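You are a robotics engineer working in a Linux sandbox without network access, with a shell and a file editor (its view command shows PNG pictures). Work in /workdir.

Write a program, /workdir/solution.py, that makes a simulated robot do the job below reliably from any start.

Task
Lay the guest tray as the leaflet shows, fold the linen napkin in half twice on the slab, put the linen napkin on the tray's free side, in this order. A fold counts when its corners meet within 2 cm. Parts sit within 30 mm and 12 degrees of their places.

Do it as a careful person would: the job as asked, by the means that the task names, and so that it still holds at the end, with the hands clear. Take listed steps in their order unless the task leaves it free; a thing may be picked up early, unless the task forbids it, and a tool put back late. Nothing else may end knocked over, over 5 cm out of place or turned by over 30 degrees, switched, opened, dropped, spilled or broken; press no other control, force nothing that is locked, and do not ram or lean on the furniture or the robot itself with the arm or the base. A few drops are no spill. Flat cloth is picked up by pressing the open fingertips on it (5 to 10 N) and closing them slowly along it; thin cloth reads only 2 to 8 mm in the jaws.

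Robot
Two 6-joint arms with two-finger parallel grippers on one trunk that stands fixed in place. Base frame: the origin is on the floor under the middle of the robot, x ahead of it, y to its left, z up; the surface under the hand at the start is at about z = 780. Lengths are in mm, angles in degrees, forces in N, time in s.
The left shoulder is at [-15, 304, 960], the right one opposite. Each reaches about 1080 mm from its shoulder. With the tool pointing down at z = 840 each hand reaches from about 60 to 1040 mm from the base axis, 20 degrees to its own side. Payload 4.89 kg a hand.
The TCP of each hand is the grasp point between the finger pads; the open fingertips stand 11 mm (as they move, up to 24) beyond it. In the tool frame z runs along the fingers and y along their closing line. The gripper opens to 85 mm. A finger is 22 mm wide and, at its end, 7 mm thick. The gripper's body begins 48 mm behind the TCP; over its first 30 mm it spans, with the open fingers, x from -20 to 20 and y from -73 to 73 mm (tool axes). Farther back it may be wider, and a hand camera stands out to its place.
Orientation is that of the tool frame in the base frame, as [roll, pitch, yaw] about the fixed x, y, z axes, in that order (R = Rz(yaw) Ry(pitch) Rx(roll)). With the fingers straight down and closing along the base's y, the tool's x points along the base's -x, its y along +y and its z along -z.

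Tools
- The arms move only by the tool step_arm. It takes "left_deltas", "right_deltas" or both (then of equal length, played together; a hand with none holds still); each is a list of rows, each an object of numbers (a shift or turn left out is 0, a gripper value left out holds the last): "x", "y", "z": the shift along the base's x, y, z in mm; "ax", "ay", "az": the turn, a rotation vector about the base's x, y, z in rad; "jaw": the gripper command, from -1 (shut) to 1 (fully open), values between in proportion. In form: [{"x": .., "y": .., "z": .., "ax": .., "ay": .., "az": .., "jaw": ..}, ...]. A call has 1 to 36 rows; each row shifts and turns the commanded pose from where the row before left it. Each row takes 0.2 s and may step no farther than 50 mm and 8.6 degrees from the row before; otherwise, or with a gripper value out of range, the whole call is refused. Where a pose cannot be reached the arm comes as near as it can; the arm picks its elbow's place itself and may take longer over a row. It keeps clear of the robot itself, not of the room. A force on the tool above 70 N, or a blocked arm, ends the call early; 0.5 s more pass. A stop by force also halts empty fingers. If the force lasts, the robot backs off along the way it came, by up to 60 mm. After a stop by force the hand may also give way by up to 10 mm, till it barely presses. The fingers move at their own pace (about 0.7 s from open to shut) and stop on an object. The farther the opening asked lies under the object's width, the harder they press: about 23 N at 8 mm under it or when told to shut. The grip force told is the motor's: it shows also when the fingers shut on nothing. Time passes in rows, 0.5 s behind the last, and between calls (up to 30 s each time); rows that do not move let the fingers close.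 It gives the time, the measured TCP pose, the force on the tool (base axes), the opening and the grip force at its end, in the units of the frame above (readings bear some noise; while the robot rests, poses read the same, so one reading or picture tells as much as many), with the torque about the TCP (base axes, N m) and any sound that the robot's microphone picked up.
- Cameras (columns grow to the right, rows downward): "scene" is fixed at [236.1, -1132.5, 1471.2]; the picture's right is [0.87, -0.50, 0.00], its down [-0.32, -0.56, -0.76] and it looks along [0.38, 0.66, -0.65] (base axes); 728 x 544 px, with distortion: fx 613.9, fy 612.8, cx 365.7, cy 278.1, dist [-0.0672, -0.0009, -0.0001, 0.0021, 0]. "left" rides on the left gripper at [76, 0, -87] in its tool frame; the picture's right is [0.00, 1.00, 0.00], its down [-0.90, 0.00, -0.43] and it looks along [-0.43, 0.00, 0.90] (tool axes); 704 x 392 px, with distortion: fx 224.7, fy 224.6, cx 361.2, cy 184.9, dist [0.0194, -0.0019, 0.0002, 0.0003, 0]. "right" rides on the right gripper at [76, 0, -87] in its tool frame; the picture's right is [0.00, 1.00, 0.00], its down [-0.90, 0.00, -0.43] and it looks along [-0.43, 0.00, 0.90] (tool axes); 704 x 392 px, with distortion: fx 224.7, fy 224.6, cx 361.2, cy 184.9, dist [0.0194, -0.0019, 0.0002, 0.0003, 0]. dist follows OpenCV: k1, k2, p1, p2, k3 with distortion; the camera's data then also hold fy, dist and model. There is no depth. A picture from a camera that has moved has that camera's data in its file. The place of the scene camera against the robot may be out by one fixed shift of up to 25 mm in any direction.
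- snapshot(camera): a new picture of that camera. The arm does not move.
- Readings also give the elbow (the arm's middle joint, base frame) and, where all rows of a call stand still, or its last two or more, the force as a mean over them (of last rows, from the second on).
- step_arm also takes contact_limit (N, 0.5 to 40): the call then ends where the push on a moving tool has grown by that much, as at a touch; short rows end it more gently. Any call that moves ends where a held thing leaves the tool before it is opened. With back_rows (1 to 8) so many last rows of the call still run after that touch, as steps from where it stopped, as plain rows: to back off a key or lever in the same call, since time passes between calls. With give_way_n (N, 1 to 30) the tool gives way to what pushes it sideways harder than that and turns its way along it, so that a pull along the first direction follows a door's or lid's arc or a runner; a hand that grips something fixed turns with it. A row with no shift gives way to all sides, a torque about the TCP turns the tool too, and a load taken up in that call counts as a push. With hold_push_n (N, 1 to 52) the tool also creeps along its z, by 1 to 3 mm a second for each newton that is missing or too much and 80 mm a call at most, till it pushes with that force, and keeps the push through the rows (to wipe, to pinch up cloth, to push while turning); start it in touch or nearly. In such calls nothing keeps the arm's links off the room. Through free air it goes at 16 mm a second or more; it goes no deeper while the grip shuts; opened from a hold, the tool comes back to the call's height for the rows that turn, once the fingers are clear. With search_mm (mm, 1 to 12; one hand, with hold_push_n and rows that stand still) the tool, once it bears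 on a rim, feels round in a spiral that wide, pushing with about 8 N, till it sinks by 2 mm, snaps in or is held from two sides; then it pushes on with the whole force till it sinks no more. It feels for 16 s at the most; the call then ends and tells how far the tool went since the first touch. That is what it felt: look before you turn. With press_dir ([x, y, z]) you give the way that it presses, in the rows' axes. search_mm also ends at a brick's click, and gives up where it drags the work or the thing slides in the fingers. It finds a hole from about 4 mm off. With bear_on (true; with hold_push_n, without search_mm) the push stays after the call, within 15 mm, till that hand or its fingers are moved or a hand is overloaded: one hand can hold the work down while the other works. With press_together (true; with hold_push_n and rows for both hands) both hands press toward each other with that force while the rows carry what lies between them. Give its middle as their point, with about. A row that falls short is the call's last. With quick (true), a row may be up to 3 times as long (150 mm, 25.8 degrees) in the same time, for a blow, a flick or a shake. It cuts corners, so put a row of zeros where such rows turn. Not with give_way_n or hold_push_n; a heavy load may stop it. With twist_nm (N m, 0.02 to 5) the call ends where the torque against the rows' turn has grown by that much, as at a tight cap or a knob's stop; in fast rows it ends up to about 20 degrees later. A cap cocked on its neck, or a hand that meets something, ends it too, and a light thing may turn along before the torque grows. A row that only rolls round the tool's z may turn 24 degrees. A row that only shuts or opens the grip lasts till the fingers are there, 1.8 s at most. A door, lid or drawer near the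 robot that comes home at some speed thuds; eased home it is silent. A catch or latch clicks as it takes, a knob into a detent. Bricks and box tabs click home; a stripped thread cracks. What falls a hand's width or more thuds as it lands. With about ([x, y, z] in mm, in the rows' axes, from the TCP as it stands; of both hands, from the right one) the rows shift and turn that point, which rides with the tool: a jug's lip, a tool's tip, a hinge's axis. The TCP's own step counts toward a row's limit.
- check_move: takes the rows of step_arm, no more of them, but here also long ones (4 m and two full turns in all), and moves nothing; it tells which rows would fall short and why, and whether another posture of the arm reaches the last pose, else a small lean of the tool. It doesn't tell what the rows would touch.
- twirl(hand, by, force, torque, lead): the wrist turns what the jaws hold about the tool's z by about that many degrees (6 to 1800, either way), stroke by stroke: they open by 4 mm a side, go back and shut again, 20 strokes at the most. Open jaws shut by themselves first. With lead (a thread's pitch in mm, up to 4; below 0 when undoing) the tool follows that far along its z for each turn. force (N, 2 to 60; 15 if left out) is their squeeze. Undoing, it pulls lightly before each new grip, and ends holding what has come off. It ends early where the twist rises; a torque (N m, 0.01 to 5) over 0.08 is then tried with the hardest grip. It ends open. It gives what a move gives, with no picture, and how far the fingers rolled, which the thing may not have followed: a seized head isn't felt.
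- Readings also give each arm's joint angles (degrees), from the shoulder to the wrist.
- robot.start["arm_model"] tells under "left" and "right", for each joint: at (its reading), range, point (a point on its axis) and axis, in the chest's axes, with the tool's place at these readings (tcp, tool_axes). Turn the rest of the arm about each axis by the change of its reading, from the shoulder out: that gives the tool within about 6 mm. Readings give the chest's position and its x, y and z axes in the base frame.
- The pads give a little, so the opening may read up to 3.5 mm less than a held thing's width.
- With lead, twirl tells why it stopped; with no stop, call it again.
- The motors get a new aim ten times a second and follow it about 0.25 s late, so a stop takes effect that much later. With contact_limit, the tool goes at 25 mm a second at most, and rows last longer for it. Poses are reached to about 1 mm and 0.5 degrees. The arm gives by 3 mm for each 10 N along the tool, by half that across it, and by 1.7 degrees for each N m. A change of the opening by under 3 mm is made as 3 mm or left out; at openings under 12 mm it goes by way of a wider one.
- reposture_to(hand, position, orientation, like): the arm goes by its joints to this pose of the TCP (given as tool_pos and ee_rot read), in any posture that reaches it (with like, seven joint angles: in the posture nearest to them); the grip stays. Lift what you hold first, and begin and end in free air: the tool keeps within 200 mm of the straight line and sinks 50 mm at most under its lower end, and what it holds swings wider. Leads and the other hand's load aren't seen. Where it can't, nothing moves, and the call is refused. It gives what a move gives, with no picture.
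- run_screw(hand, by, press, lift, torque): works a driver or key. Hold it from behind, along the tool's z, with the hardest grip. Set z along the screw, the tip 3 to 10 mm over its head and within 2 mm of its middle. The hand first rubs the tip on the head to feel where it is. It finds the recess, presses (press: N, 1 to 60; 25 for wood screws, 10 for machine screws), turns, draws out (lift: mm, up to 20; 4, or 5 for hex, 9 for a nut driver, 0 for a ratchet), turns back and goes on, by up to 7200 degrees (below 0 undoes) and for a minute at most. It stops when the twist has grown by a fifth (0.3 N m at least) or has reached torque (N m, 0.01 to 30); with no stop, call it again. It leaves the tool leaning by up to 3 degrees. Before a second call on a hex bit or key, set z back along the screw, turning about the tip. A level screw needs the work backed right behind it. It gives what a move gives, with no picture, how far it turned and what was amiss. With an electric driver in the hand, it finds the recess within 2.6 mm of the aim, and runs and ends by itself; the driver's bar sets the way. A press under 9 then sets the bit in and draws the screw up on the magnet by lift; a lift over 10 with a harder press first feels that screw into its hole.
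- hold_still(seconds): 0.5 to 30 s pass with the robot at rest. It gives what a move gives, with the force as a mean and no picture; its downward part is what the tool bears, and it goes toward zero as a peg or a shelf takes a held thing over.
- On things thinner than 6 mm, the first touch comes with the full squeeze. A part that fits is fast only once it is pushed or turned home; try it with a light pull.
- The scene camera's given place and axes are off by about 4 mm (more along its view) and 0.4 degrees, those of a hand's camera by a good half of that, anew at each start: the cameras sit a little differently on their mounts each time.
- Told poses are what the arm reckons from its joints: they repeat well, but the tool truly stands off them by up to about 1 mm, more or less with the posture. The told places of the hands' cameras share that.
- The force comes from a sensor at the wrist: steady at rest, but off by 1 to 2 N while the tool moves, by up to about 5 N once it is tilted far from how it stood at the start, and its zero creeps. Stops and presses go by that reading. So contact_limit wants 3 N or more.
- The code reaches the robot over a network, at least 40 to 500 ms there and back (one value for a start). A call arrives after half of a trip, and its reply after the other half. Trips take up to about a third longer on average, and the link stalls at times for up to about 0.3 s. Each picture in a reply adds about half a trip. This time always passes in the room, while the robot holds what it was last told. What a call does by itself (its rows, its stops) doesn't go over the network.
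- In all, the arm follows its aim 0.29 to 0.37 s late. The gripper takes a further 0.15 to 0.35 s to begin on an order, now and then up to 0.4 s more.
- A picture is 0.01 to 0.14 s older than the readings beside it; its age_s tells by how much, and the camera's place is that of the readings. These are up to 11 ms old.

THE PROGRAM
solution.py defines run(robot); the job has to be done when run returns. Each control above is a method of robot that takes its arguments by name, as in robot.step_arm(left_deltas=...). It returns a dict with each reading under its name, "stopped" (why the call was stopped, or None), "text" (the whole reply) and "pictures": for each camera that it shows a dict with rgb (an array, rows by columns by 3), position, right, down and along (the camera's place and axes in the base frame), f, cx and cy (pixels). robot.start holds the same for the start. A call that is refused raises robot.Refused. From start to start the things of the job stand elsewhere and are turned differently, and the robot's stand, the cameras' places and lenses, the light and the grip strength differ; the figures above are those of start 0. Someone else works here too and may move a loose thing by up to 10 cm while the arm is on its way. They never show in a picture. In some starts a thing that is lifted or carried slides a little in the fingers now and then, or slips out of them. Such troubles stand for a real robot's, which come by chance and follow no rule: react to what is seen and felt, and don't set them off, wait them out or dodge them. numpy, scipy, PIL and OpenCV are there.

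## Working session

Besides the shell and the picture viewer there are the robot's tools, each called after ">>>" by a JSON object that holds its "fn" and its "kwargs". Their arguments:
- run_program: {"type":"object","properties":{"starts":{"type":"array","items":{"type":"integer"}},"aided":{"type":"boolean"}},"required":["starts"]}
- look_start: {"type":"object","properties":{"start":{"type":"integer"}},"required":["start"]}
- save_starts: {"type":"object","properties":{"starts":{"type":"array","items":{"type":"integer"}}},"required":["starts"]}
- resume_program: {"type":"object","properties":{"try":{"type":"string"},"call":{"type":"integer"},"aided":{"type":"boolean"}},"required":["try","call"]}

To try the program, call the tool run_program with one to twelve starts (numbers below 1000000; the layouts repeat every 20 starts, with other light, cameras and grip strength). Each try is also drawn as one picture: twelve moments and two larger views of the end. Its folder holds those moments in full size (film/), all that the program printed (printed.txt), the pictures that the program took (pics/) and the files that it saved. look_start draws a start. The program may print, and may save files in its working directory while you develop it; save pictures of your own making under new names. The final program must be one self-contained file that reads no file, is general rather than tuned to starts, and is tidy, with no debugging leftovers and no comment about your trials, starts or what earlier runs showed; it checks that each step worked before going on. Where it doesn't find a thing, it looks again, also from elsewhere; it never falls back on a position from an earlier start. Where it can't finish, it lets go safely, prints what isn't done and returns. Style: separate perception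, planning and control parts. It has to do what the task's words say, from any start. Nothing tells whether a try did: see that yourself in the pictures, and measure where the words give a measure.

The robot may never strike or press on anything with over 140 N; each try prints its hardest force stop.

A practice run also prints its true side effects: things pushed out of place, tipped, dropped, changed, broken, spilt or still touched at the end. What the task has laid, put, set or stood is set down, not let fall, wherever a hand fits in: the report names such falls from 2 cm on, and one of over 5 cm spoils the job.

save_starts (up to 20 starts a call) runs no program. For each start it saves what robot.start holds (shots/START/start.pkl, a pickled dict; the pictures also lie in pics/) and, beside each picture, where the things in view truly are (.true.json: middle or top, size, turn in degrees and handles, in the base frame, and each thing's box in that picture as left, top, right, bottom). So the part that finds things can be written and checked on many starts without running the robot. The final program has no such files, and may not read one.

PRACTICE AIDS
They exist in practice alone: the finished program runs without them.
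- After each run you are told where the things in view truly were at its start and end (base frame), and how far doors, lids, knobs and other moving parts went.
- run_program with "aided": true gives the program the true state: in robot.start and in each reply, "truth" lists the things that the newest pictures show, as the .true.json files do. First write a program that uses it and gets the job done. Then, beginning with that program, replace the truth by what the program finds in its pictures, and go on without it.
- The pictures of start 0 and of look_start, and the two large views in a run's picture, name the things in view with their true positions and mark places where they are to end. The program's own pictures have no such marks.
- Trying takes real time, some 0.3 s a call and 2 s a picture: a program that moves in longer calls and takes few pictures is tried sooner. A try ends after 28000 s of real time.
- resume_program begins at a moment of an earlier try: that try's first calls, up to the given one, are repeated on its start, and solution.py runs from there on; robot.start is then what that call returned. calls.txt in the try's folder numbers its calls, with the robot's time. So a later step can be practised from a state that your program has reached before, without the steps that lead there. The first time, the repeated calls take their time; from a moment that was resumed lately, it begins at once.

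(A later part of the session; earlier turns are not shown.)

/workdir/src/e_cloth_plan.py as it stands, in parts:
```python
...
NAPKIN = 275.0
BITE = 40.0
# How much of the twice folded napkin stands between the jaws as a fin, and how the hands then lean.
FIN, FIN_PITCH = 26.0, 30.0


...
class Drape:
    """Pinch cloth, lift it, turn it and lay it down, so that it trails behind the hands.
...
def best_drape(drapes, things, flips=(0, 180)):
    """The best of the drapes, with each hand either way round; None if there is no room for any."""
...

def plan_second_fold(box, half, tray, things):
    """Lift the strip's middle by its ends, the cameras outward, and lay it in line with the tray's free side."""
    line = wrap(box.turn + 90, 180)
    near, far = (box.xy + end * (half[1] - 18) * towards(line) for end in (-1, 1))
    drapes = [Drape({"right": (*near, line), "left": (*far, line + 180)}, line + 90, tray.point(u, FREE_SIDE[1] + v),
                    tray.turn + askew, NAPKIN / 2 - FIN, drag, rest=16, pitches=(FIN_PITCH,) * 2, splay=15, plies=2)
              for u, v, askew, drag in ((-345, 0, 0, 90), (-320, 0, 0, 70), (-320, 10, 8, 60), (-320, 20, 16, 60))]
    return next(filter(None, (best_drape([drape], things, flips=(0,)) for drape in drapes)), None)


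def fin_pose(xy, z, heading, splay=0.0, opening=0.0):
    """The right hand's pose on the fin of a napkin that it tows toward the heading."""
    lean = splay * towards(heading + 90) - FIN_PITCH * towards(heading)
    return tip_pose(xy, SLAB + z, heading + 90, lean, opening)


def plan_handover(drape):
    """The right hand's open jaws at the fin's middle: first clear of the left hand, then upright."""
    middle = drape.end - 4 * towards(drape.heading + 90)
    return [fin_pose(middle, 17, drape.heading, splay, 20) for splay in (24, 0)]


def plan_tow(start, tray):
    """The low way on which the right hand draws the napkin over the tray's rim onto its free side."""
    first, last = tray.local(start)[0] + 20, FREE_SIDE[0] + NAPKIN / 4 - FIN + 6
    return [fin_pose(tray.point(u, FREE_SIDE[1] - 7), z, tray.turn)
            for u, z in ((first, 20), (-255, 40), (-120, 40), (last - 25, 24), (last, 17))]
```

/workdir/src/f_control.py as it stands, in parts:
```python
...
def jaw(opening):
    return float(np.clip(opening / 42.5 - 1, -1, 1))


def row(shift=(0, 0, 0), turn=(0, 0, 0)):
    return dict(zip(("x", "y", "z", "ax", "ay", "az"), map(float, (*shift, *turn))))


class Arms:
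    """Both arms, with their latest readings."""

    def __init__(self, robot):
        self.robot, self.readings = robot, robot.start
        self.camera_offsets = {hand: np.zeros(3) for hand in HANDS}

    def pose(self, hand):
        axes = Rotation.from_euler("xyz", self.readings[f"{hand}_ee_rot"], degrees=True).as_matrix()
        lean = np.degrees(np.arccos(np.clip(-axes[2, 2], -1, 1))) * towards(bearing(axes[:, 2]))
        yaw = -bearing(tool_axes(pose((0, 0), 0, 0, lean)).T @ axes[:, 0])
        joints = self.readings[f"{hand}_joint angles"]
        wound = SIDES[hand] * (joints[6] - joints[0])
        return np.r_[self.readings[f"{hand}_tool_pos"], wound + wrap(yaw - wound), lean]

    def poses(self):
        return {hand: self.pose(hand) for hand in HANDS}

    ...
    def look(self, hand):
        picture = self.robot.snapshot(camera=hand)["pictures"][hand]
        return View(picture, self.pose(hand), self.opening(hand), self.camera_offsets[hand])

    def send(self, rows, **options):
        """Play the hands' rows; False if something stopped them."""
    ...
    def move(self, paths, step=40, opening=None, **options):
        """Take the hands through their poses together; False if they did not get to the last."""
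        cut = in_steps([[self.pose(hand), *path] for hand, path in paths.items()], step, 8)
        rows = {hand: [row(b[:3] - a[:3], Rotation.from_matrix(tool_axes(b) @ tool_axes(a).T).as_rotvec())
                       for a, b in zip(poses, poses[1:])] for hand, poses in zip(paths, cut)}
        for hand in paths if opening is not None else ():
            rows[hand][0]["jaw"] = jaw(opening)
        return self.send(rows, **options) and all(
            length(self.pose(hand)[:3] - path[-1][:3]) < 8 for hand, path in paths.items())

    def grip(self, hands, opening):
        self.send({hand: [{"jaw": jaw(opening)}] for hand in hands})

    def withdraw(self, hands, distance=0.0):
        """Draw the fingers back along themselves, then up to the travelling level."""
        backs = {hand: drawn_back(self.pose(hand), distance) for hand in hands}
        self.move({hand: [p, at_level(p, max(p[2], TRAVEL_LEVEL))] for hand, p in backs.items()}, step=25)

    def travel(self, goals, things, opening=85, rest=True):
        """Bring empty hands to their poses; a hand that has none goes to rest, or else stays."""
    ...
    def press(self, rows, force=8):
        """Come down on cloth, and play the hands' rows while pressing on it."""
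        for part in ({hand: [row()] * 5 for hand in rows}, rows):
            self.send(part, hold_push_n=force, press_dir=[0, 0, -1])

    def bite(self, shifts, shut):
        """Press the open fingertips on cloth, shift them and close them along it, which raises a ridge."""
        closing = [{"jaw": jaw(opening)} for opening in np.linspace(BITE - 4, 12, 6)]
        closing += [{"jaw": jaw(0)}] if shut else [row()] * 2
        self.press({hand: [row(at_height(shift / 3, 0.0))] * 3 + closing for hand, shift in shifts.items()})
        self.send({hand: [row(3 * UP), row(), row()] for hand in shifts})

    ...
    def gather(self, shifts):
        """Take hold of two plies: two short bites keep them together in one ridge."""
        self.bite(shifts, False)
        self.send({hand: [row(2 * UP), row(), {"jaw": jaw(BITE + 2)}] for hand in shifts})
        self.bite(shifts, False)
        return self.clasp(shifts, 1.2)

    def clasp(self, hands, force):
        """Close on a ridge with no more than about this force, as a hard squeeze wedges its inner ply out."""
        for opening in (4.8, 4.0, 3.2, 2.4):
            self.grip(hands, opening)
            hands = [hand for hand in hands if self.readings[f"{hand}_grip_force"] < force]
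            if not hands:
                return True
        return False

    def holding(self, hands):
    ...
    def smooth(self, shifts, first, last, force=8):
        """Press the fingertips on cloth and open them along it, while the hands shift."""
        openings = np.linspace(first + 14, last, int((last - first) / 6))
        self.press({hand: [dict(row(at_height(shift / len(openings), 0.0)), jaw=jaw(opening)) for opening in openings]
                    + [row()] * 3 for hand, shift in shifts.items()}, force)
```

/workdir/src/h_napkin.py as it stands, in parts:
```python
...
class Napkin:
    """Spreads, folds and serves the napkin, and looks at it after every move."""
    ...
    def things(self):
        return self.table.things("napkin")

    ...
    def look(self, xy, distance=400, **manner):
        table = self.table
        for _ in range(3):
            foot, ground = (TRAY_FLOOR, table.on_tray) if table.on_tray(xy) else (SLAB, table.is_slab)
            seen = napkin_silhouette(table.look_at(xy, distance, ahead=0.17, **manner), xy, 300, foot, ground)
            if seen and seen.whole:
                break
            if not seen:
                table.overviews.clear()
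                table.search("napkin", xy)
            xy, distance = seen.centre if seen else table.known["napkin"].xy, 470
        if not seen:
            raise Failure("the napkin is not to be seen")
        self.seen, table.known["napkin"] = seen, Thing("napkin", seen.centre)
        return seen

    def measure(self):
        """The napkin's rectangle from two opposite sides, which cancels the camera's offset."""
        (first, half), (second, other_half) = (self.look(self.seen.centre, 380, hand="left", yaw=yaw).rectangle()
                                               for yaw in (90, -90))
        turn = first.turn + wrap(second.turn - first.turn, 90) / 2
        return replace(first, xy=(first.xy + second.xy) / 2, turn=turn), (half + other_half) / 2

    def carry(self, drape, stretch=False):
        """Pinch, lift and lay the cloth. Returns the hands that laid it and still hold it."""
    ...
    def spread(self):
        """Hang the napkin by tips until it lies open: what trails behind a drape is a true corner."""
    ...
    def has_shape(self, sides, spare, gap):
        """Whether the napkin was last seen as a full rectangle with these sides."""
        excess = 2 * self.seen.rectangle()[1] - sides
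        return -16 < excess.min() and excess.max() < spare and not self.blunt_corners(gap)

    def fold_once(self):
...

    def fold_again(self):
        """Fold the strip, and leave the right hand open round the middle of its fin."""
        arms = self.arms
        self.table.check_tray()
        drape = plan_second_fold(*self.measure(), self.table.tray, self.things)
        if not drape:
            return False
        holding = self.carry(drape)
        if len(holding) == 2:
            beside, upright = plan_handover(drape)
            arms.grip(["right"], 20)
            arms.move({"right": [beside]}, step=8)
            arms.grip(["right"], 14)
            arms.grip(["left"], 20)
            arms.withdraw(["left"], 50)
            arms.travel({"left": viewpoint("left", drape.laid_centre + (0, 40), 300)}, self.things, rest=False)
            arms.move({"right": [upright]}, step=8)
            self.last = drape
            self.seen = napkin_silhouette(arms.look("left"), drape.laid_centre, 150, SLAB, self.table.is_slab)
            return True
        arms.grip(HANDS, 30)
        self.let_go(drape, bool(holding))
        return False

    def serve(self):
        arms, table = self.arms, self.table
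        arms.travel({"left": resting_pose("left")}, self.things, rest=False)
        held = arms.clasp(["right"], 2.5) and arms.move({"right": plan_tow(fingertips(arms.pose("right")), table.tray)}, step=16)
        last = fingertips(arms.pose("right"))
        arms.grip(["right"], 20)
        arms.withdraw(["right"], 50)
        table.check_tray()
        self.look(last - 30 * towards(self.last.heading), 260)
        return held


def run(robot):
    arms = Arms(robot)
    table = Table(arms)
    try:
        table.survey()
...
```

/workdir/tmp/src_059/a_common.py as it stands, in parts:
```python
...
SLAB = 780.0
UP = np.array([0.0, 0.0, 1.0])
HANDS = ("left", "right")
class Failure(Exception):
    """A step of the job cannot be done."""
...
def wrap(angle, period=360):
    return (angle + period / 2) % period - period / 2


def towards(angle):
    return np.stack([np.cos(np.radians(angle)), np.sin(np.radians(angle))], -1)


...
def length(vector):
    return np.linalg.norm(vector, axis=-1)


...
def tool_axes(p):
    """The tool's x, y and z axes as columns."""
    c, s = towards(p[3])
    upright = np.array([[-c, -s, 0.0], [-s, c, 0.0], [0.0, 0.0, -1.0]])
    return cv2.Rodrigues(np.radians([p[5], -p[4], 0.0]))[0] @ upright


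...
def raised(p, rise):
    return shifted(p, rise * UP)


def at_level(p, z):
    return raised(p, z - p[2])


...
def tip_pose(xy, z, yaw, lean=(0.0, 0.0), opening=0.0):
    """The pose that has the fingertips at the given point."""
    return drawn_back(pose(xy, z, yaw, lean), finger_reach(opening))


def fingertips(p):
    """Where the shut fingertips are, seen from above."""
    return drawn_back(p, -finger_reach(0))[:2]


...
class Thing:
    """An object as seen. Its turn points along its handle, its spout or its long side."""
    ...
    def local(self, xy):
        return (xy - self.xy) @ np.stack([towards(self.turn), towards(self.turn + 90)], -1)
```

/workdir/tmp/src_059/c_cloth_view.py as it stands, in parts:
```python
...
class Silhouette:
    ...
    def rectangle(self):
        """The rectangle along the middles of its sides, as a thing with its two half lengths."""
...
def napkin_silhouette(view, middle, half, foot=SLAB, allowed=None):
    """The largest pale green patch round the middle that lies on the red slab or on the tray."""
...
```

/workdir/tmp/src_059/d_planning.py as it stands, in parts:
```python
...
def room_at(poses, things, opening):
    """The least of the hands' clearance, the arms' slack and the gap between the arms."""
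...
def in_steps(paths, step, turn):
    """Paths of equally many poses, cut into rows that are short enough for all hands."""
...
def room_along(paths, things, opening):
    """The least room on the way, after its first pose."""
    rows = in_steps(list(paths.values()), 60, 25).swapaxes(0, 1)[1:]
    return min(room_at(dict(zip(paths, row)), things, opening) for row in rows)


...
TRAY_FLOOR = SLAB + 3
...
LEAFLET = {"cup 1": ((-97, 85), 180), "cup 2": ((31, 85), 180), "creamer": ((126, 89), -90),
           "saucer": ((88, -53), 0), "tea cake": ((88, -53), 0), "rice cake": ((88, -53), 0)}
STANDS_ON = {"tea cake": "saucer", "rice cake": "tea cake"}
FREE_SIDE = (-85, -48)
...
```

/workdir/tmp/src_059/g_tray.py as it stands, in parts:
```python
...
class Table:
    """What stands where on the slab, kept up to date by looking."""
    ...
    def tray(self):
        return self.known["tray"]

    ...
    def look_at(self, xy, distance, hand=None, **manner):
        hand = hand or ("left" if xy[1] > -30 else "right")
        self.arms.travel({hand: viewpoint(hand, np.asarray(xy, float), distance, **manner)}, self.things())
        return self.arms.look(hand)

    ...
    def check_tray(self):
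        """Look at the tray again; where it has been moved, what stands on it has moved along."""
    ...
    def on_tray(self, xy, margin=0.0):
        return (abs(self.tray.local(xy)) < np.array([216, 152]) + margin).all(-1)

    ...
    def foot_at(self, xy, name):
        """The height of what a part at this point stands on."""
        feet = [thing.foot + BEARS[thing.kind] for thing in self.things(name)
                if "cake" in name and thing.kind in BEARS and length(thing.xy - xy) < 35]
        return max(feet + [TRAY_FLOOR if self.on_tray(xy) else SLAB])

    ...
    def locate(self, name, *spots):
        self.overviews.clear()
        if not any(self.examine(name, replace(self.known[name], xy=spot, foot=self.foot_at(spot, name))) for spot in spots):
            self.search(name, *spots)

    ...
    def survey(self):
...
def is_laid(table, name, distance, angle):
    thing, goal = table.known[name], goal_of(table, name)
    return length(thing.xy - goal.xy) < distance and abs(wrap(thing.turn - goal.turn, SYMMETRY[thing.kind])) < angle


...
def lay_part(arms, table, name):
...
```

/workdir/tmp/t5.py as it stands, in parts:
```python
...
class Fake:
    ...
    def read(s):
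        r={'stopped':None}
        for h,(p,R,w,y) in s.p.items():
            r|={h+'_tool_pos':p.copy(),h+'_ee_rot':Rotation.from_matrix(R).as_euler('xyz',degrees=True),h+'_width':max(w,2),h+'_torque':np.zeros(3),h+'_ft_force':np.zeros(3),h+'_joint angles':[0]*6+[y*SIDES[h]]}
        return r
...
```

View /workdir/tmp/a.png

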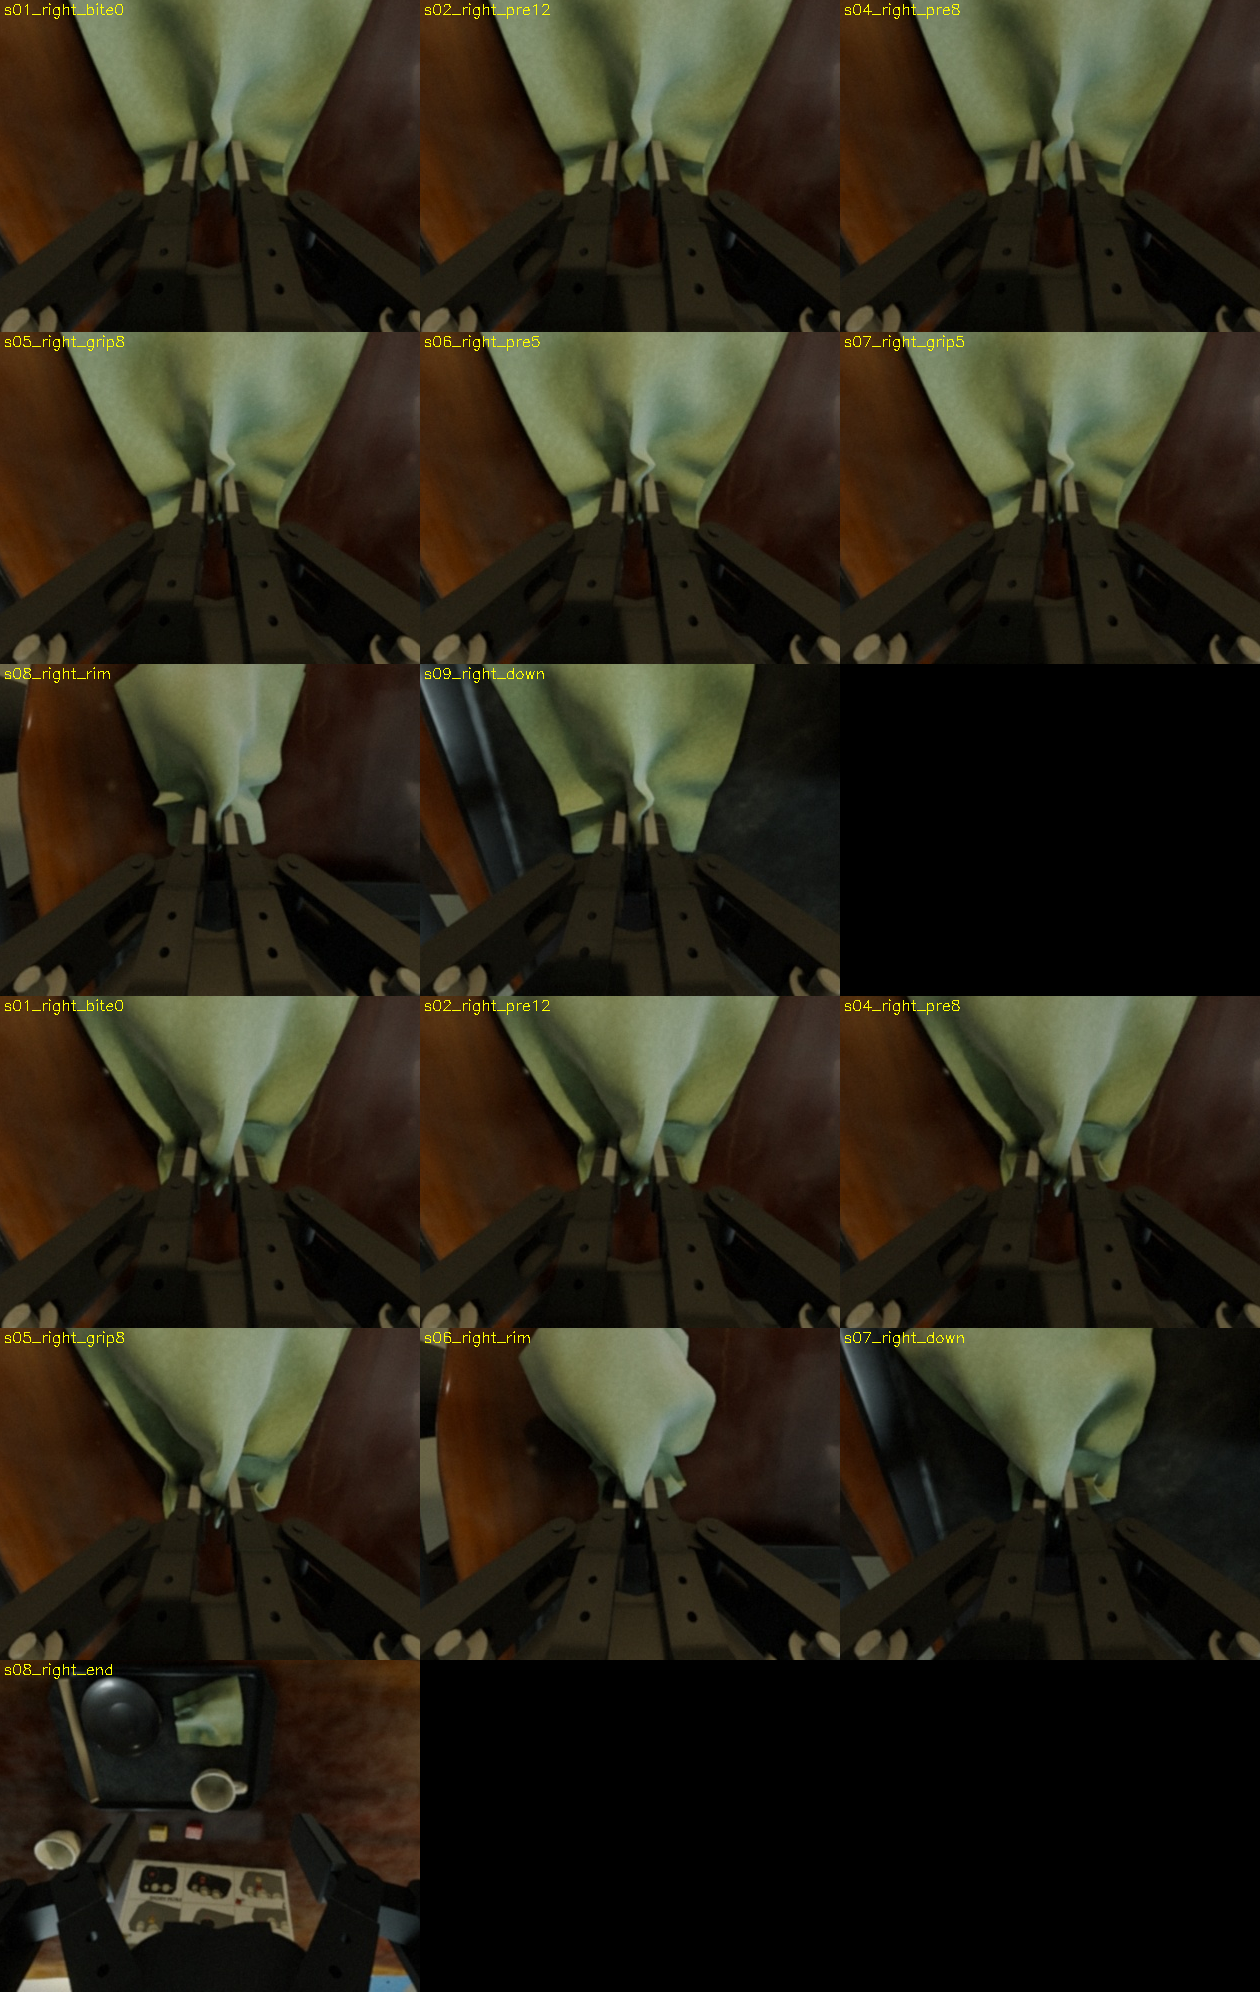

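```bash
cd /workdir; rm -rf tmp/src_068; cp -r src tmp/src_068; python - <<'E'
import re
# ---------------- plan
s=open('src/e_cloth_plan.py').read()
s=s.replace('''# How much of the twice folded napkin stands between the jaws as a fin, and how the hands then lean.
FIN, FIN_PITCH = 26.0, 30.0
''','''# The folded napkin is taken by a pleat: the opening that gathers it, and how far it is behind the spine.
PLEAT, PLEAT_INSET = 68.0, 26.0
''')
i=s.index('def plan_second_fold')
s=s[:i]+'''def plan_second_fold(box, half, tray, things):
    """Lift the strip's middle by its ends, the cameras outward, and lay it in line with the tray's free side."""
    line = wrap(box.turn + 90, 180)
    near, far = (box.xy + end * (half[1] - 18) * towards(line) for end in (-1, 1))
    drapes = [Drape({"right": (*near, line), "left": (*far, line + 180)}, line + 90, tray.point(u, FREE_SIDE[1] + v),
                    tray.turn + askew, 111.5, drag, rest=16, pitches=(30, 30), splay=15, plies=2)
              for u, v, askew, drag in ((-345, 0, 0, 90), (-320, 0, 0, 70), (-320, 10, 8, 60), (-320, 20, 16, 60),
                                        (-345, 50, 0, 90), (-345, 100, 0, 90))]
    return next(filter(None, (best_drape([drape], things, flips=(0,)) for drape in drapes)), None)


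def plan_tow(square, tray, things):
    """The right hand's low way from a pleat at the spine, over the rim, to the free side; None if it is barred."""
    ahead = NAPKIN / 4 - PLEAT_INSET
    pleat, last = square.point(ahead, 0), FREE_SIDE[0] + ahead
    grasp = tip_pose(pleat, square.foot + 14, square.turn, opening=PLEAT)
    first, aside = tray.local(pleat)
    marks = [(first + 20, aside, 22), (-270, FREE_SIDE[1], 42), (-130, FREE_SIDE[1], 42),
             (last - 25, FREE_SIDE[1], 28), (last, FREE_SIDE[1], 20)]
    way = [tip_pose(tray.point(u, v), SLAB + z, tray.turn, -15 * towards(tray.turn), 12)
           for u, v, z in marks if u > first + 10]
    way.append(tip_pose(tray.point(last, FREE_SIDE[1]), SLAB + 14, tray.turn, opening=12))
    if room_at({"right": grasp}, things, PLEAT) > 0 and room_along({"right": [grasp] + way}, things, 12) > 0:
        return [grasp] + way
    return None


def plan_slide(square, tray, things):
    """The right hand's poses before and after it slides the napkin home on the tray; None if it is barred."""
    goal = Thing("napkin", tray.point(*FREE_SIDE), tray.turn)
    for point, yaw in product(((0, 0), (35, 0), (-35, 0), (0, -35), (0, 35)), (0, 90)):
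        way = [tip_pose(t.point(*point), TRAY_FLOOR + 14, t.turn + yaw, opening=BITE) for t in (square, goal)]
        if min(room_at({"right": p}, things, BITE) for p in way) > 5:
            return way
    return None
'''
open('src/e_cloth_plan.py','w').write(s)

# ---------------- control
s=open('src/f_control.py').read()
s=s.replace('''class Arms:''','''def rows_between(poses):
    return [row(b[:3] - a[:3], Rotation.from_matrix(tool_axes(b) @ tool_axes(a).T).as_rotvec())
            for a, b in zip(poses, poses[1:])]


class Arms:''')
s=s.replace('''        rows = {hand: [row(b[:3] - a[:3], Rotation.from_matrix(tool_axes(b) @ tool_axes(a).T).as_rotvec())
                       for a, b in zip(poses, poses[1:])] for hand, poses in zip(paths, cut)}
''','''        rows = {hand: rows_between(poses) for hand, poses in zip(paths, cut)}
''')
s=s.replace('''        return self.clasp(shifts, 1.2)

    def clasp(self, hands, force):
        """Close on a ridge with no more than about this force, as a hard squeeze wedges its inner ply out."""
        for opening in (4.8, 4.0, 3.2, 2.4):
            self.grip(hands, opening)
            hands = [hand for hand in hands if self.readings[f"{hand}_grip_force"] < force]
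            if not hands:
                return True
        return False
''','''        return self.clasp(shifts, (4.8, 9, 3.8, 9, 2.8), 0.9)

    def pleat(self, hand):
        """Take hold of four plies by one wide bite."""
        self.press({hand: [{"jaw": jaw(opening)} for opening in np.linspace(PLEAT - 4, 16, 13)] + [row()] * 2})
        self.send({hand: [row(3 * UP), row(), row()]})
        return self.clasp([hand], (12, 8.5, 5, 0), 4.5) and self.holding([hand])

    def clasp(self, hands, openings, force):
        """Try the openings until the jaws press with this force; a hard squeeze would wedge inner plies out."""
        for opening in openings:
            self.grip(hands, opening)
            hands = [hand for hand in hands if self.readings[f"{hand}_grip_force"] < force]
            if not hands:
                return True
        return False
''')
s=s.rstrip()+'''

    def set_down(self):
        """Lower whatever a hand still holds until it rests, and let go of it."""
        for hand in HANDS:
            if self.opening(hand) > 0.6 and self.readings[f"{hand}_grip_force"] > 0.9:
                self.move({hand: [at_level(self.pose(hand), SLAB + 30)]}, step=5, contact_limit=5)
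                self.grip([hand], self.opening(hand) + 16)
                self.withdraw([hand], 25)
'''
open('src/f_control.py','w').write(s)

# ---------------- tray
s=open('src/g_tray.py').read()
s=s.rstrip()+'''


def lay_tray(arms, table):
    table.survey()
    for name in LEAFLET:
        lay_part(arms, table, name)


def check_laid_tray(arms, table):
    """Look at the parts that nothing covers once more, and put back one that has left its place."""
    table.check_tray()
    for name in [name for name in LEAFLET if name not in STANDS_ON.values()]:
        table.locate(name, table.known[name].xy)
        if not is_laid(table, name, 24, 11):
            lay_part(arms, table, name)


'''
open('src/g_tray.py','w').write(s)

# ---------------- napkin
s=open('src/h_napkin.py').read()
s=s.replace('''            foot, ground = (TRAY_FLOOR, table.on_tray) if table.on_tray(xy) else (SLAB, table.is_slab)
            seen = napkin_silhouette(table.look_at(xy, distance, ahead=0.17, **manner), xy, 300, foot, ground)
''','''            view = table.look_at(xy, distance, ahead=0.17, **manner)
            seen = napkin_silhouette(view, xy, 300, table.foot_at(xy, "napkin"), table.is_slab)
''')
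i=s.index('    def fold_again')
s=s[:i]+'''    def fold_again(self):
        self.table.check_tray()
        drape = plan_second_fold(*self.measure(), self.table.tray, self.things)
        if not drape:
            return False
        holding = self.carry(drape)
        self.arms.grip(HANDS, 20)
        self.arms.withdraw(HANDS, 50)
        self.last = drape
        self.look_at_square(drape.laid_centre if holding else self.seen.centre)
        return len(holding) == 2 and self.is_folded()

    def look_at_square(self, xy):
        """The twice folded napkin, its turn pointing to its spine."""
        heading = self.last.heading
        box, _ = self.look(xy, 230, hand="right", yaw=heading).rectangle()
        return replace(box, turn=heading + wrap(box.turn - heading, 90), foot=self.table.foot_at(box.xy, "napkin"))

    def is_folded(self):
        return self.has_shape((NAPKIN / 2, NAPKIN / 2), 12, 14)

    def tow(self, grasp, *way):
        """Draw the napkin along the way by a pleat. Returns where its middle should then be."""
        arms = self.arms
        arms.travel({"right": raised(grasp, 46)}, self.things, PLEAT)
        arms.move({"right": [grasp]}, step=15)
        if arms.pleat("right") and arms.move({"right": way}, step=14):
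            arms.smooth({"right": np.zeros(2)}, 12, PLEAT + 8, 6)
        else:
            arms.grip(["right"], 30)
        middle = fingertips(arms.pose("right")) - (NAPKIN / 4 - PLEAT_INSET) * towards(self.last.heading)
        arms.withdraw(["right"], 50)
        return middle

    def slide(self, first, last):
        arms = self.arms
        arms.travel({"right": raised(first, 46)}, self.things, BITE)
        arms.move({"right": [first]}, step=15)
        arms.press({"right": rows_between(in_steps([[first, last]], 6, 3)[0]) + [row()] * 2}, 5)
        arms.withdraw(["right"], 50)
        return self.table.tray.point(*FREE_SIDE)

    def serve(self):
        """Bring the folded napkin to the tray's free side; True if it lies there, still folded."""
        table, xy = self.table, self.seen.centre
        for attempt in range(6):
            table.check_tray()
            square = self.look_at_square(xy)
            off, askew = length(table.tray.local(square.xy) - FREE_SIDE), abs(wrap(square.turn - table.tray.turn))
            if off < 16 + 2 * attempt and askew < 7 + attempt / 2:
                return self.is_folded()
            plan, act = (plan_slide, self.slide) if off < 80 else (plan_tow, self.tow)
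            way = self.has_shape((NAPKIN / 2, NAPKIN / 2 - 8), 24, 20) and plan(square, table.tray, self.things)
            if not way:
                break
            xy = act(*way)
        return False

    def fold_and_serve(self):
        self.look(self.table.known["napkin"].xy, 360)
        for _ in range(6):
            self.spread()
            if self.fold_once() and self.fold_again() and self.serve():
                return
        raise Failure("the napkin's corners do not meet")


def run(robot):
    arms = Arms(robot)
    table = Table(arms)
    steps = {"laying the tray": lambda: lay_tray(arms, table),
             "folding the napkin and putting it on the tray": Napkin(arms, table).fold_and_serve,
             "the last check of the tray": lambda: check_laid_tray(arms, table)}
    try:
        for name, step in list(steps.items()):
            step()
            del steps[name]
    except (Failure, robot.Refused) as trouble:
        print(f"Stopped: {trouble}. Not done: {'; '.join(steps)}.")
        arms.set_down()
    arms.travel({}, table.things())
'''
open('src/h_napkin.py','w').write(s)
E
cat tmp/t20.py; sed -n 1,220p src/b_perception.py
```

```text
exec(open('dev/pt.py').read()); exec(''.join(open(f'src/{n}').read() for n in ('d_planning.py','e_cloth_plan.py')))
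BITES=3
for txy in ((400,-260),(400,-210),(500,-210),(603,-210),(603,-409),(400,-410),(437,-347)):
    tray=Thing('tray',np.array(txy,float),-90); things=[tray,replace(tray,kind='surroundings'),Thing('leaflet',tray.point(-100,278),-90)]+[Thing(n.rstrip(' 12'),tray.point(*uv),-90+t,783+{'tea cake':6,'rice cake':28}.get(n,0)) for n,(uv,t) in LEAFLET.items()]
    B=bench_of(tray); print(txy)
    for sm in (0,180):
        d=plan_first_fold(Thing('n',B+(10,0),3.),np.array([136.,135]),sm,B,things)
        c=d.end-(67-14)*towards(d.heading)
        out=[]
        for dt,dc in ((0,0),(-6,15),(6,-15)):
            e=plan_second_fold(Thing('n',c+dc,d.heading+90+dt),np.array([136.,67.5]),tray,things)
            out.append(e and (round(e.merit(things)[0]),round(tray.local(e.end)[0]),e.drag,round(max(length(p[4:]-q) for w in e.laying() for p,q in zip(w.values(),[(15,30),(-15,30)])))))
        print('  ',d.heading,c.round(),round(d.merit(things)[0]),out)
    e=plan_second_fold(Thing('n',c,d.heading+90),np.array([136.,67.5]),tray,things)
    if not e: continue
    last=e.laying()[-1]; a,b=plan_handover(e); up=at_level(drawn_back(last['left'],50),TRAVEL_LEVEL)
    vp=viewpoint('left',e.laid_centre+(0,40),300)
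    p1,r1=transit({'left':up,'right':a},{'left':vp},things,85); p2,r2=transit({'left':vp,'right':b},{'left':resting_pose('left')},things,85)
    print('   hand',[round(room_at(x,things,20)) for x in ({'left':last['left'],'right':a},{'left':up,'right':a})],round(r1),round(r2),'tow',[round(room_at({'right':p},things,0)) for p in in_steps([[b]+plan_tow(e.end,tray)],30,8)[0]],last['right'][4:],last['left'][4:])
# ---------------------------------------------------------------- perception

BRIGHT, RED, BLUE, SEEN = range(4)


class View:
    """A hand camera's picture as log brightness, redness and blueness, without the gripper."""

    def __init__(self, picture, hand_pose, opening, offset=(0, 0, 0)):
        self.picture = picture
        self.position = np.float32(picture["position"] - tool_axes(hand_pose) @ offset)
        self.axes = np.array([picture["right"], picture["down"], picture["along"]], np.float32).T
        r, g, b = cv2.split(np.log(cv2.GaussianBlur(picture["rgb"].astype(np.float32), (0, 0), 0.8) + 5))
        seen = np.ones_like(g)
        tip, half = finger_reach(opening), opening / 2
        finger = [(12, half - 1, tip + 2), (12, half + 10, tip + 2), (12, half - 1, tip - 40),
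                  (21, half + 32, tip - 42), (21, 74, -70), (21, half, -60)]
        parts = [[(sx * x, sy * y, z) for x, y, z in finger for sx in (-1, 1)] for sy in (-1, 1)]
        for part in parts + [list(product((-24, 24), (-40, 40), (-46, -70)))]:
            corners = self.pixels(hand_pose[:3] + np.array(part) @ tool_axes(hand_pose).T)
            cv2.fillConvexPoly(seen, cv2.convexHull(corners.astype(np.int32)), 0)
        self.channels = cv2.merge([g, r - g, b - g, cv2.erode(seen, np.ones((7, 7)))])

    def pixels(self, points):
        p = self.picture
        x, y, depth = np.moveaxis((points.astype(np.float32) - self.position) @ self.axes, -1, 0)
        x, y = (np.where(depth > 1, np.clip(a / np.maximum(depth, 1), -2.5, 2.5), 2.5) for a in (x, y))
        k1, k2, p1, p2, k3 = map(float, p["dist"])
        r2 = x * x + y * y
        scale = 1 + r2 * (k1 + r2 * (k2 + r2 * k3))
        column = p["f"] * (x * scale + 2 * p1 * x * y + p2 * (r2 + 2 * x * x)) + p["cx"]
        row = p["fy"] * (y * scale + p1 * (r2 + 2 * y * y) + 2 * p2 * x * y) + p["cy"]
        return np.stack([column, row], -1).astype(np.float32)

    def colours(self, points):
        """The channels where a (rows, columns, 3) array of points shows."""
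        return cv2.remap(self.channels, self.pixels(points), None, cv2.INTER_LINEAR)


def ramp(value, low, high):
    return np.clip((value - low) / (high - low), 0, 1)


def is_white(c):
    return ramp(c[..., BRIGHT], 3.8, 4.4) * ramp(c[..., RED], 0.3, 0.15) * ramp(c[..., RED], -0.14, -0.06)


def is_grey(c):
    return ramp(c[..., RED], 0.4, 0.15)


def is_red(c):
    return ramp(c[..., RED], 0.3, 0.55) * ramp(c[..., BRIGHT] + c[..., RED], 4.2, 4.7)


def is_yellow(c):
    return ramp(c[..., BLUE], -0.45, -0.75) * ramp(c[..., RED], 0.45, 0.3) * ramp(c[..., BRIGHT], 4.0, 4.5)


@dataclass
class Outline:
    """Edge points of an object in its own frame, and how its edge looks."""
    points: np.ndarray
    normals: np.ndarray
    contrast: tuple
    likeness: object
    turns: tuple = (0,)
    side: float = 0.0
    blur: float = 5.0
    either_way: bool = False


def closed_edge(corners, count):
    """Evenly spaced points and outward normals of an anticlockwise polygon in space."""
    corners = np.array(list(corners) + [corners[0]], float)
    along = np.r_[0, np.cumsum(length(np.diff(corners, axis=0)))]
    marks = (np.arange(count) + 0.5) * along[-1] / count
    points = np.stack([np.interp(marks, along, corners[:, i]) for i in range(3)], -1)
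    run = np.diff(corners, axis=0)[np.searchsorted(along, marks) - 1]
    normals = np.cross(run, np.cross(corners[:-1], corners[1:]).sum(0))
    return points, normals / length(normals)[:, None]


def round_edge(radius, z, count=40):
    return closed_edge(at_height(np.asarray(radius)[..., None] * towards(np.arange(72) * 5.0), z), count)


def mirrored_edge(quarter, z, count):
    half = list(quarter) + [(-u, v) for u, v in quarter[::-1]]
    return closed_edge(at_height(half + [(-u, -v) for u, v in half], z), count)


def jug_edges():
    """The outside of the creamer's rim, and its inside along the spout."""
    spout = 8.0 * np.clip(1 - abs(wrap(np.arange(72) * 5.0)) / 45, 0, 1) ** 1.5
    outer, out = round_edge(23.5 + spout, 65, 32)
    inner, into = round_edge(18.5 + 0.9 * spout, 65, 40)
    front = inner[:, 0] > 0
    return np.vstack([outer, inner[front]]), np.vstack([out, -into[front]])


CAKE_EDGE = mirrored_edge([(20, 15), (18, 17)], 21, 36)
OUTLINES = {
    "tray": Outline(*mirrored_edge([(216, 95), (186, 135), (170, 151.5)], 22, 80), (-0.8, -4, 0), is_grey,
                    turns=range(-114, -65, 6), blur=18),
    "leaflet": Outline(*closed_edge([(-210, 0, 0), (210, 0, 0), (210, 141, 265), (-210, 141, 265)], 60),
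                       (1.5, -2, 0), is_white, turns=range(-114, -65, 6), blur=18),
    "cup": Outline(*round_edge(45.0, 63), (1.5, -1, 0), is_white, blur=6),
    "creamer": Outline(*jug_edges(), (1.5, 0, 0), is_white, turns=range(0, 360, 24), blur=3),
    "saucer": Outline(*round_edge(75.0, 20), (0, -5, 0), is_grey, blur=8),
    "laid saucer": Outline(*round_edge(75.0, 20), (3, 0, 0), is_grey, either_way=True),
    "tea cake": Outline(*CAKE_EDGE, (0.8, 0, -1.6), is_yellow, turns=range(-180, 0, 15), side=17),
    "rice cake": Outline(*CAKE_EDGE, (1.2, 1.8, 0), is_red, turns=range(-180, 0, 15), side=17),
}


def outline_of(kind, foot):
    return OUTLINES["laid saucer" if kind == "saucer" and foot > SLAB else kind]


def placed(outline, places, foot):
    """The outline's points and normals at each place (x, y, turn)."""
    c, s = towards(places[:, 2]).T
    spin = np.stack([c, s, 0 * c, -s, c, 0 * c, 0 * c, 0 * c, 1 + 0 * c], -1).reshape(-1, 3, 3)
    return outline.points @ spin + at_height(places, foot)[:, None], outline.normals @ spin


def edge_steps(views, outline, points, normals, offset):
    """The contrast across each edge point in the steepest view that shows it, and if one does."""
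    steps, steepest = np.zeros((2, *points.shape[:2]))
    for view in views:
        sight = view.position - points
        reach = np.maximum(offset, 1.5 * length(sight) / view.picture["f"])[..., None] * normals
        edge = points - outline.side * ((sight * normals).sum(-1) > 0)[..., None] * UP
        inner, outer = view.colours(edge - reach), view.colours(edge + reach)
        step = (inner - outer)[..., :3] @ np.float32(outline.contrast)
        step = abs(step) if outline.either_way else step
        likeness = np.maximum(outline.likeness(inner), outline.likeness(view.colours(edge - 2 * reach)))
        steep = sight[..., 2] / length(sight) * (inner[..., SEEN] * outer[..., SEEN] > 0.99)
        steps = np.where(steep > steepest, np.minimum(step, step * likeness), steps)
        steepest = np.maximum(steepest, steep)
    return steps, steepest > 0


def outline_scores(views, outline, places, foot, offset):
    """How well the views show the outline at each place, from -1 to 1."""
    steps, seen = edge_steps(views, outline, *placed(outline, places, foot), offset)
    return np.tanh(steps).sum(1) / np.maximum(seen.sum(1), 0.75 * len(outline.points))


def grid(*axes):
    return np.stack(np.meshgrid(*axes, indexing="ij"), -1).reshape(-1, len(axes))


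def refine(views, thing):
    """The thing moved to where its outline fits best nearby; its score is the share of edge found."""
    outline = outline_of(thing.kind, thing.foot)
    place, size = np.r_[thing.xy, thing.turn], length(outline.points[:, :2]).max()
    turning, ticks = len(outline.turns) > 1, np.arange(-2, 3)
    for offset in outline.blur * np.array([1, 1, 0.7, 0.45]):
        turns = ticks * np.degrees(0.8 * offset / size) if turning else [0]
        places = place + grid(ticks * 0.5 * offset, ticks * 0.5 * offset, turns)
        place = places[outline_scores(views, outline, places, thing.foot, offset).argmax()]
    pixel = min(length(view.position - at_height(place, thing.foot)) / view.picture["f"] for view in views)
    shifts = np.linspace(-1, 1, 21)[:, None] * np.clip(0.8 * outline.blur, 3 * pixel, 5 * pixel)
    for _ in range(3):
        points, normals = placed(outline, place[None], thing.foot)
        steps, seen = edge_steps(views, outline, points + shifts[..., None] * normals, normals, 0.0)
        peaks = np.clip(steps - 0.6 * steps.max(0), 1e-9, None)
        misses, clear = (peaks * shifts).sum(0) / peaks.sum(0), ramp(steps.max(0), 0.1, 0.45)
        (u, v), (nx, ny) = (points[0, :, :2] - place[:2]).T, normals[0, :, :2].T
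        effects = np.stack([nx, ny, turning * (u * ny - v * nx) / size, np.ones_like(nx)], -1)
        change = np.zeros(4)
        for _ in range(6):
            weights = clear / (1 + ((misses - effects @ change) / pixel) ** 2)
            change = np.linalg.solve((effects.T * weights) @ effects + np.diag([0.05, 0.05, 0.02, 1.0]),
                                     (effects.T * weights) @ misses)
        place = place + [change[0], change[1], np.degrees(change[2] / size)]
    score = weights.sum() / max(seen.all(0).sum(), 0.75 * len(weights))
    return replace(thing, xy=place[:2], turn=place[2], score=score)


def find(views, kind, middle, extent, foot=SLAB, allowed=None):
    """Places within the extent round the middle where the views show such a thing, best first."""
    outline = outline_of(kind, foot)
    size = length(outline.points[:, :2]).min()
    xy = middle + grid(*(np.arange(-e, e + 1, outline.blur) for e in np.broadcast_to(extent, 2)))
    xy = xy if allowed is None else xy[allowed(xy)]
    if size < 100 and len(xy):
        probes = at_height(xy[:, None] + outline.points[::4, :2] * 0.85, foot + outline.points[::4, 2])
        parts = np.array_split(probes, len(xy) // 20000 + 1)
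        xy = xy[np.any([np.concatenate([outline.likeness(view.colours(part)).mean(1) > 0.45 for part in parts])
                        for view in views], 0)]
    places = np.array([(*p, turn) for p in xy for turn in outline.turns])
    if not len(places):
        return []
    scores = np.concatenate([outline_scores(views, outline, part, foot, outline.blur)
                             for part in np.array_split(places, len(places) // 8000 + 1)])
    found = []
    while len(found) < 4 and scores.max() > 0.2:
        best = places[scores.argmax()]
        found.append(refine(views, Thing(kind, best[:2], best[2], foot)))
        scores[length(places[:, :2] - best[:2]) < size + 15] = -1
    return sorted(found, key=lambda thing: -thing.score)


def handle_turn(view, cup):
    """The direction of a cup's handle, and how clearly it shows."""
    turns = np.arange(0, 360, 1.5)
    out, across = towards(turns)[:, None], at_height(towards(turns + 90), 0.0)[:, None]
    radii, heights = np.array([[56, 60, 63, 66, 68], [52, 51, 48, 45, 42]])
    spine = at_height(cup.xy + out * radii[:, None], cup.foot + heights)
    middle = view.colours(spine)
    sides = [view.colours(spine + sign * width * across)[..., BRIGHT] for sign in (-1, 1) for width in (8, 11)]
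    scores = (is_white(middle) * middle[..., SEEN] * np.tanh(middle[..., BRIGHT] - sides).mean(0)).mean(1)
    near = wrap(turns - turns[scores.argmax()])
    weights = np.clip(scores - 0.7 * scores.max(), 1e-9, None) * (abs(near) < 15)
    return turns[scores.argmax()] + np.average(near, weights=weights), scores.max()
```

```bash
cd /workdir; for b in 059 046; do python dev/st.py $b | grep -E "start|DONE spread|fold_once" | cut -c1-170; done
```

```text
start72 1 {'BITES': '3', 'SHUT': '0'} 059_start72 spreads 4 strokes 0
    [269] DONE spread None  sides [261, 268, 262, 270] z [4. 3. 1. 1.]
    [316] DONE fold_once True  head 22.0 [(2, 3, [7, -2, 0]), (0, 1, [2, -2, -8])]
start73 4 {'BITES': '3', 'SHUT': '1'} 059_start73 spreads 2 strokes 1
    [201] DONE spread None  sides [273, 268, 247, 275] z [4. 3. 1. 1.]
    [251] DONE fold_once True  head 202.0 [(0, 1, [1, -4, 5]), (2, 3, [-7, 2, -2])]
start74 7 {'BITES': '3', 'SHUT': '0'} 059_start74 spreads 2 strokes 2
    [221] DONE spread None  sides [271, 272, 264, 271] z [2. 3. 2. 3.]
    [270] DONE fold_once True  head 202.0 [(2, 3, [-3, 2, -2]), (0, 1, [2, -5, 4])]
start75 10 {'BITES': '3', 'SHUT': '1'} 059_start75 spreads 5 strokes 10
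    [509] DONE spread None  sides [264, 267, 271, 262] z [13.  1.  2. 16.]
    [562] DONE fold_once True  head 22.0 [(0, 1, [1, 5, 1]), (2, 3, [16, -13, -9])]
start76 0 {'BITES': '3', 'SHUT': '1'} 059_start76 spreads 3 strokes 4
    [310] DONE spread None  sides [272, 262, 251, 262] z [1. 1. 3. 0.]
    [363] DONE fold_once True  head 202.0 [(1, 2, [-4, 3, 1]), (0, 3, [-1, 14, 0])]
start77 3 {'BITES': '3', 'SHUT': '0'} 059_start77 spreads 4 strokes 4
    [385] DONE spread None  sides [268, 268, 270, 269] z [2. 4. 1. 3.]
    [436] DONE fold_once True  head 202.0 [(1, 2, [3, 3, 2]), (0, 3, [9, 5, 2])]
start78 2 {'BITES': '3', 'SHUT': '1'} 059_start78 spreads 3 strokes 1
    [242] DONE spread None  sides [264, 272, 270, 273] z [5. 2. 1. 1.]
    [290] DONE fold_once True  head 22.0 [(2, 3, [1, 0, 1]), (0, 1, [-1, -1, -6])]
start79 8 {'BITES': '3', 'SHUT': '1'} 059_start79 spreads 3 strokes 3
    [297] DONE spread None  sides [269, 275, 262, 273] z [1. 1. 4. 3.]
    [346] DONE fold_once True  head 22.0 [(1, 2, [-3, 0, 1]), (0, 3, [-4, 4, 1])]
start80 9 {'BITES': '3', 'SHUT': '0'} 059_start80 spreads 4 strokes 1
    [282] DONE spread None  sides [273, 266, 273, 270] z [13.  8.  1.  4.]
    [326] DONE fold_once True  head 202.0 [(2, 3, [4, -5, 0]), (0, 1, [-1, -4, 10])]
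start81 11 {'BITES': '3', 'SHUT': '0'} 059_start81 spreads 4 strokes 3
    [347] DONE spread None  sides [274, 269, 270, 272] z [1. 1. 5. 1.]
    [400] DONE fold_once True  head 202.0 [(2, 3, [-2, -5, -6]), (0, 1, [-2, 8, -3])]
start82 5 {'BITES': '3', 'SHUT': '0'} 059_start82 spreads 6 strokes 3
    [468] DONE spread None  sides [270, 268, 270, 270] z [ 1. 10.  1.  1.]
    [524] DONE fold_once True  head 202.0 [(0, 3, [4, 3, 0]), (1, 2, [-3, 6, -13])]
start83 6 {'BITES': '3', 'SHUT': '1'} 059_start83 spreads 2 strokes 1
    [222] DONE spread None  sides [271, 273, 257, 277] z [ 1.  2. 14.  3.]
    [278] DONE fold_once True  head 202.0 [(0, 1, [0, 0, 2]), (2, 3, [-14, -4, -15])]
start60 9 {'INSET': 27, 'INWARD': 14, 'FLIP': 0, 'OPEN2': 82, 'OFF spreads 2 strokes 2
    [224] DONE spread None  sides [272, 274, 269, 274] z [1. 2. 1. 1.]
    [280] DONE fold_once True  head 180.0 [(2, 3, [0, 1, 0]), (0, 1, [1, -5, 1])]
start61 0 {'INSET': 24, 'INWARD': 8, 'FLIP': 1, 'OPEN2': 82, 'OFFS spreads 7 strokes 0
start62 8 {'INSET': 24, 'INWARD': 4, 'FLIP': 1, 'OPEN2': 60, 'OFFS spreads 4 strokes 5
    [328] DONE spread None  sides [269, 269, 270, 273] z [3. 1. 1. 4.]
    [372] DONE fold_once True  head 0.0 [(1, 2, [7, -1, -1]), (0, 3, [2, 3, -7])]
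start63 6 {'INSET': 24, 'INWARD': 12, 'FLIP': 1, 'OPEN2': 82, 'OFF spreads 7 strokes 5
start64 4 {'INSET': 24, 'INWARD': 8, 'FLIP': 0, 'OPEN2': 70, 'OFFS spreads 2 strokes 3
    [224] DONE spread None  sides [268, 268, 274, 273] z [3. 3. 1. 1.]
    [279] DONE fold_once True  head 205.0 [(2, 3, [1, -2, 0]), (0, 1, [1, -7, 3])]
start65 10 {'INSET': 21, 'INWARD': 8, 'FLIP': 0, 'OPEN2': 70, 'OFF spreads 3 strokes 2
    [246] DONE spread None  sides [266, 265, 266, 269] z [3. 1. 3. 1.]
    [290] DONE fold_once True  head 0.0 [(1, 2, [1, -3, 1]), (0, 3, [1, 2, -4])]
start66 2 {'INSET': 24, 'INWARD': 12, 'FLIP': 0, 'OPEN2': 60, 'OFF spreads 2 strokes 4
    [244] DONE spread None  sides [271, 269, 275, 275] z [1. 2. 1. 1.]
    [286] DONE fold_once True  head 180.0 [(2, 3, [5, 0, 0]), (0, 1, [-1, -8, 2])]
start67 1 {'INSET': 27, 'INWARD': 10, 'FLIP': 0, 'OPEN2': 70, 'OFF spreads 3 strokes 9
    [354] DONE spread None  sides [268, 271, 271, 273] z [1. 2. 1. 3.]
    [401] DONE fold_once True  head 0.0 [(0, 1, [3, 6, 0]), (2, 3, [-9, -9, 4])]
start68 7 {'INSET': 27, 'INWARD': 6, 'FLIP': 0, 'OPEN2': 70, 'OFFS spreads 7 strokes 7
start69 11 {'INSET': 21, 'INWARD': 4, 'FLIP': 1, 'OPEN2': 60, 'OFF spreads 2 strokes 3
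    [204] DONE spread None  sides [273, 272, 270, 272] z [1. 3. 1. 6.]
    [246] DONE fold_once True  head 180.0 [(0, 1, [-3, -4, 2]), (2, 3, [4, 2, -5])]
start70 3 {'INSET': 27, 'INWARD': 6, 'FLIP': 1, 'OPEN2': 82, 'OFFS spreads 3 strokes 6
    [341] DONE spread None  sides [257, 265, 269, 268] z [8. 1. 1. 1.]
    [393] DONE fold_once True  head 0.0 [(2, 3, [1, -1, 0]), (0, 1, [0, -2, 1])]
start71 5 {'INSET': 27, 'INWARD': 10, 'FLIP': 1, 'OPEN2': 60, 'OFF spreads 7 strokes 0
```

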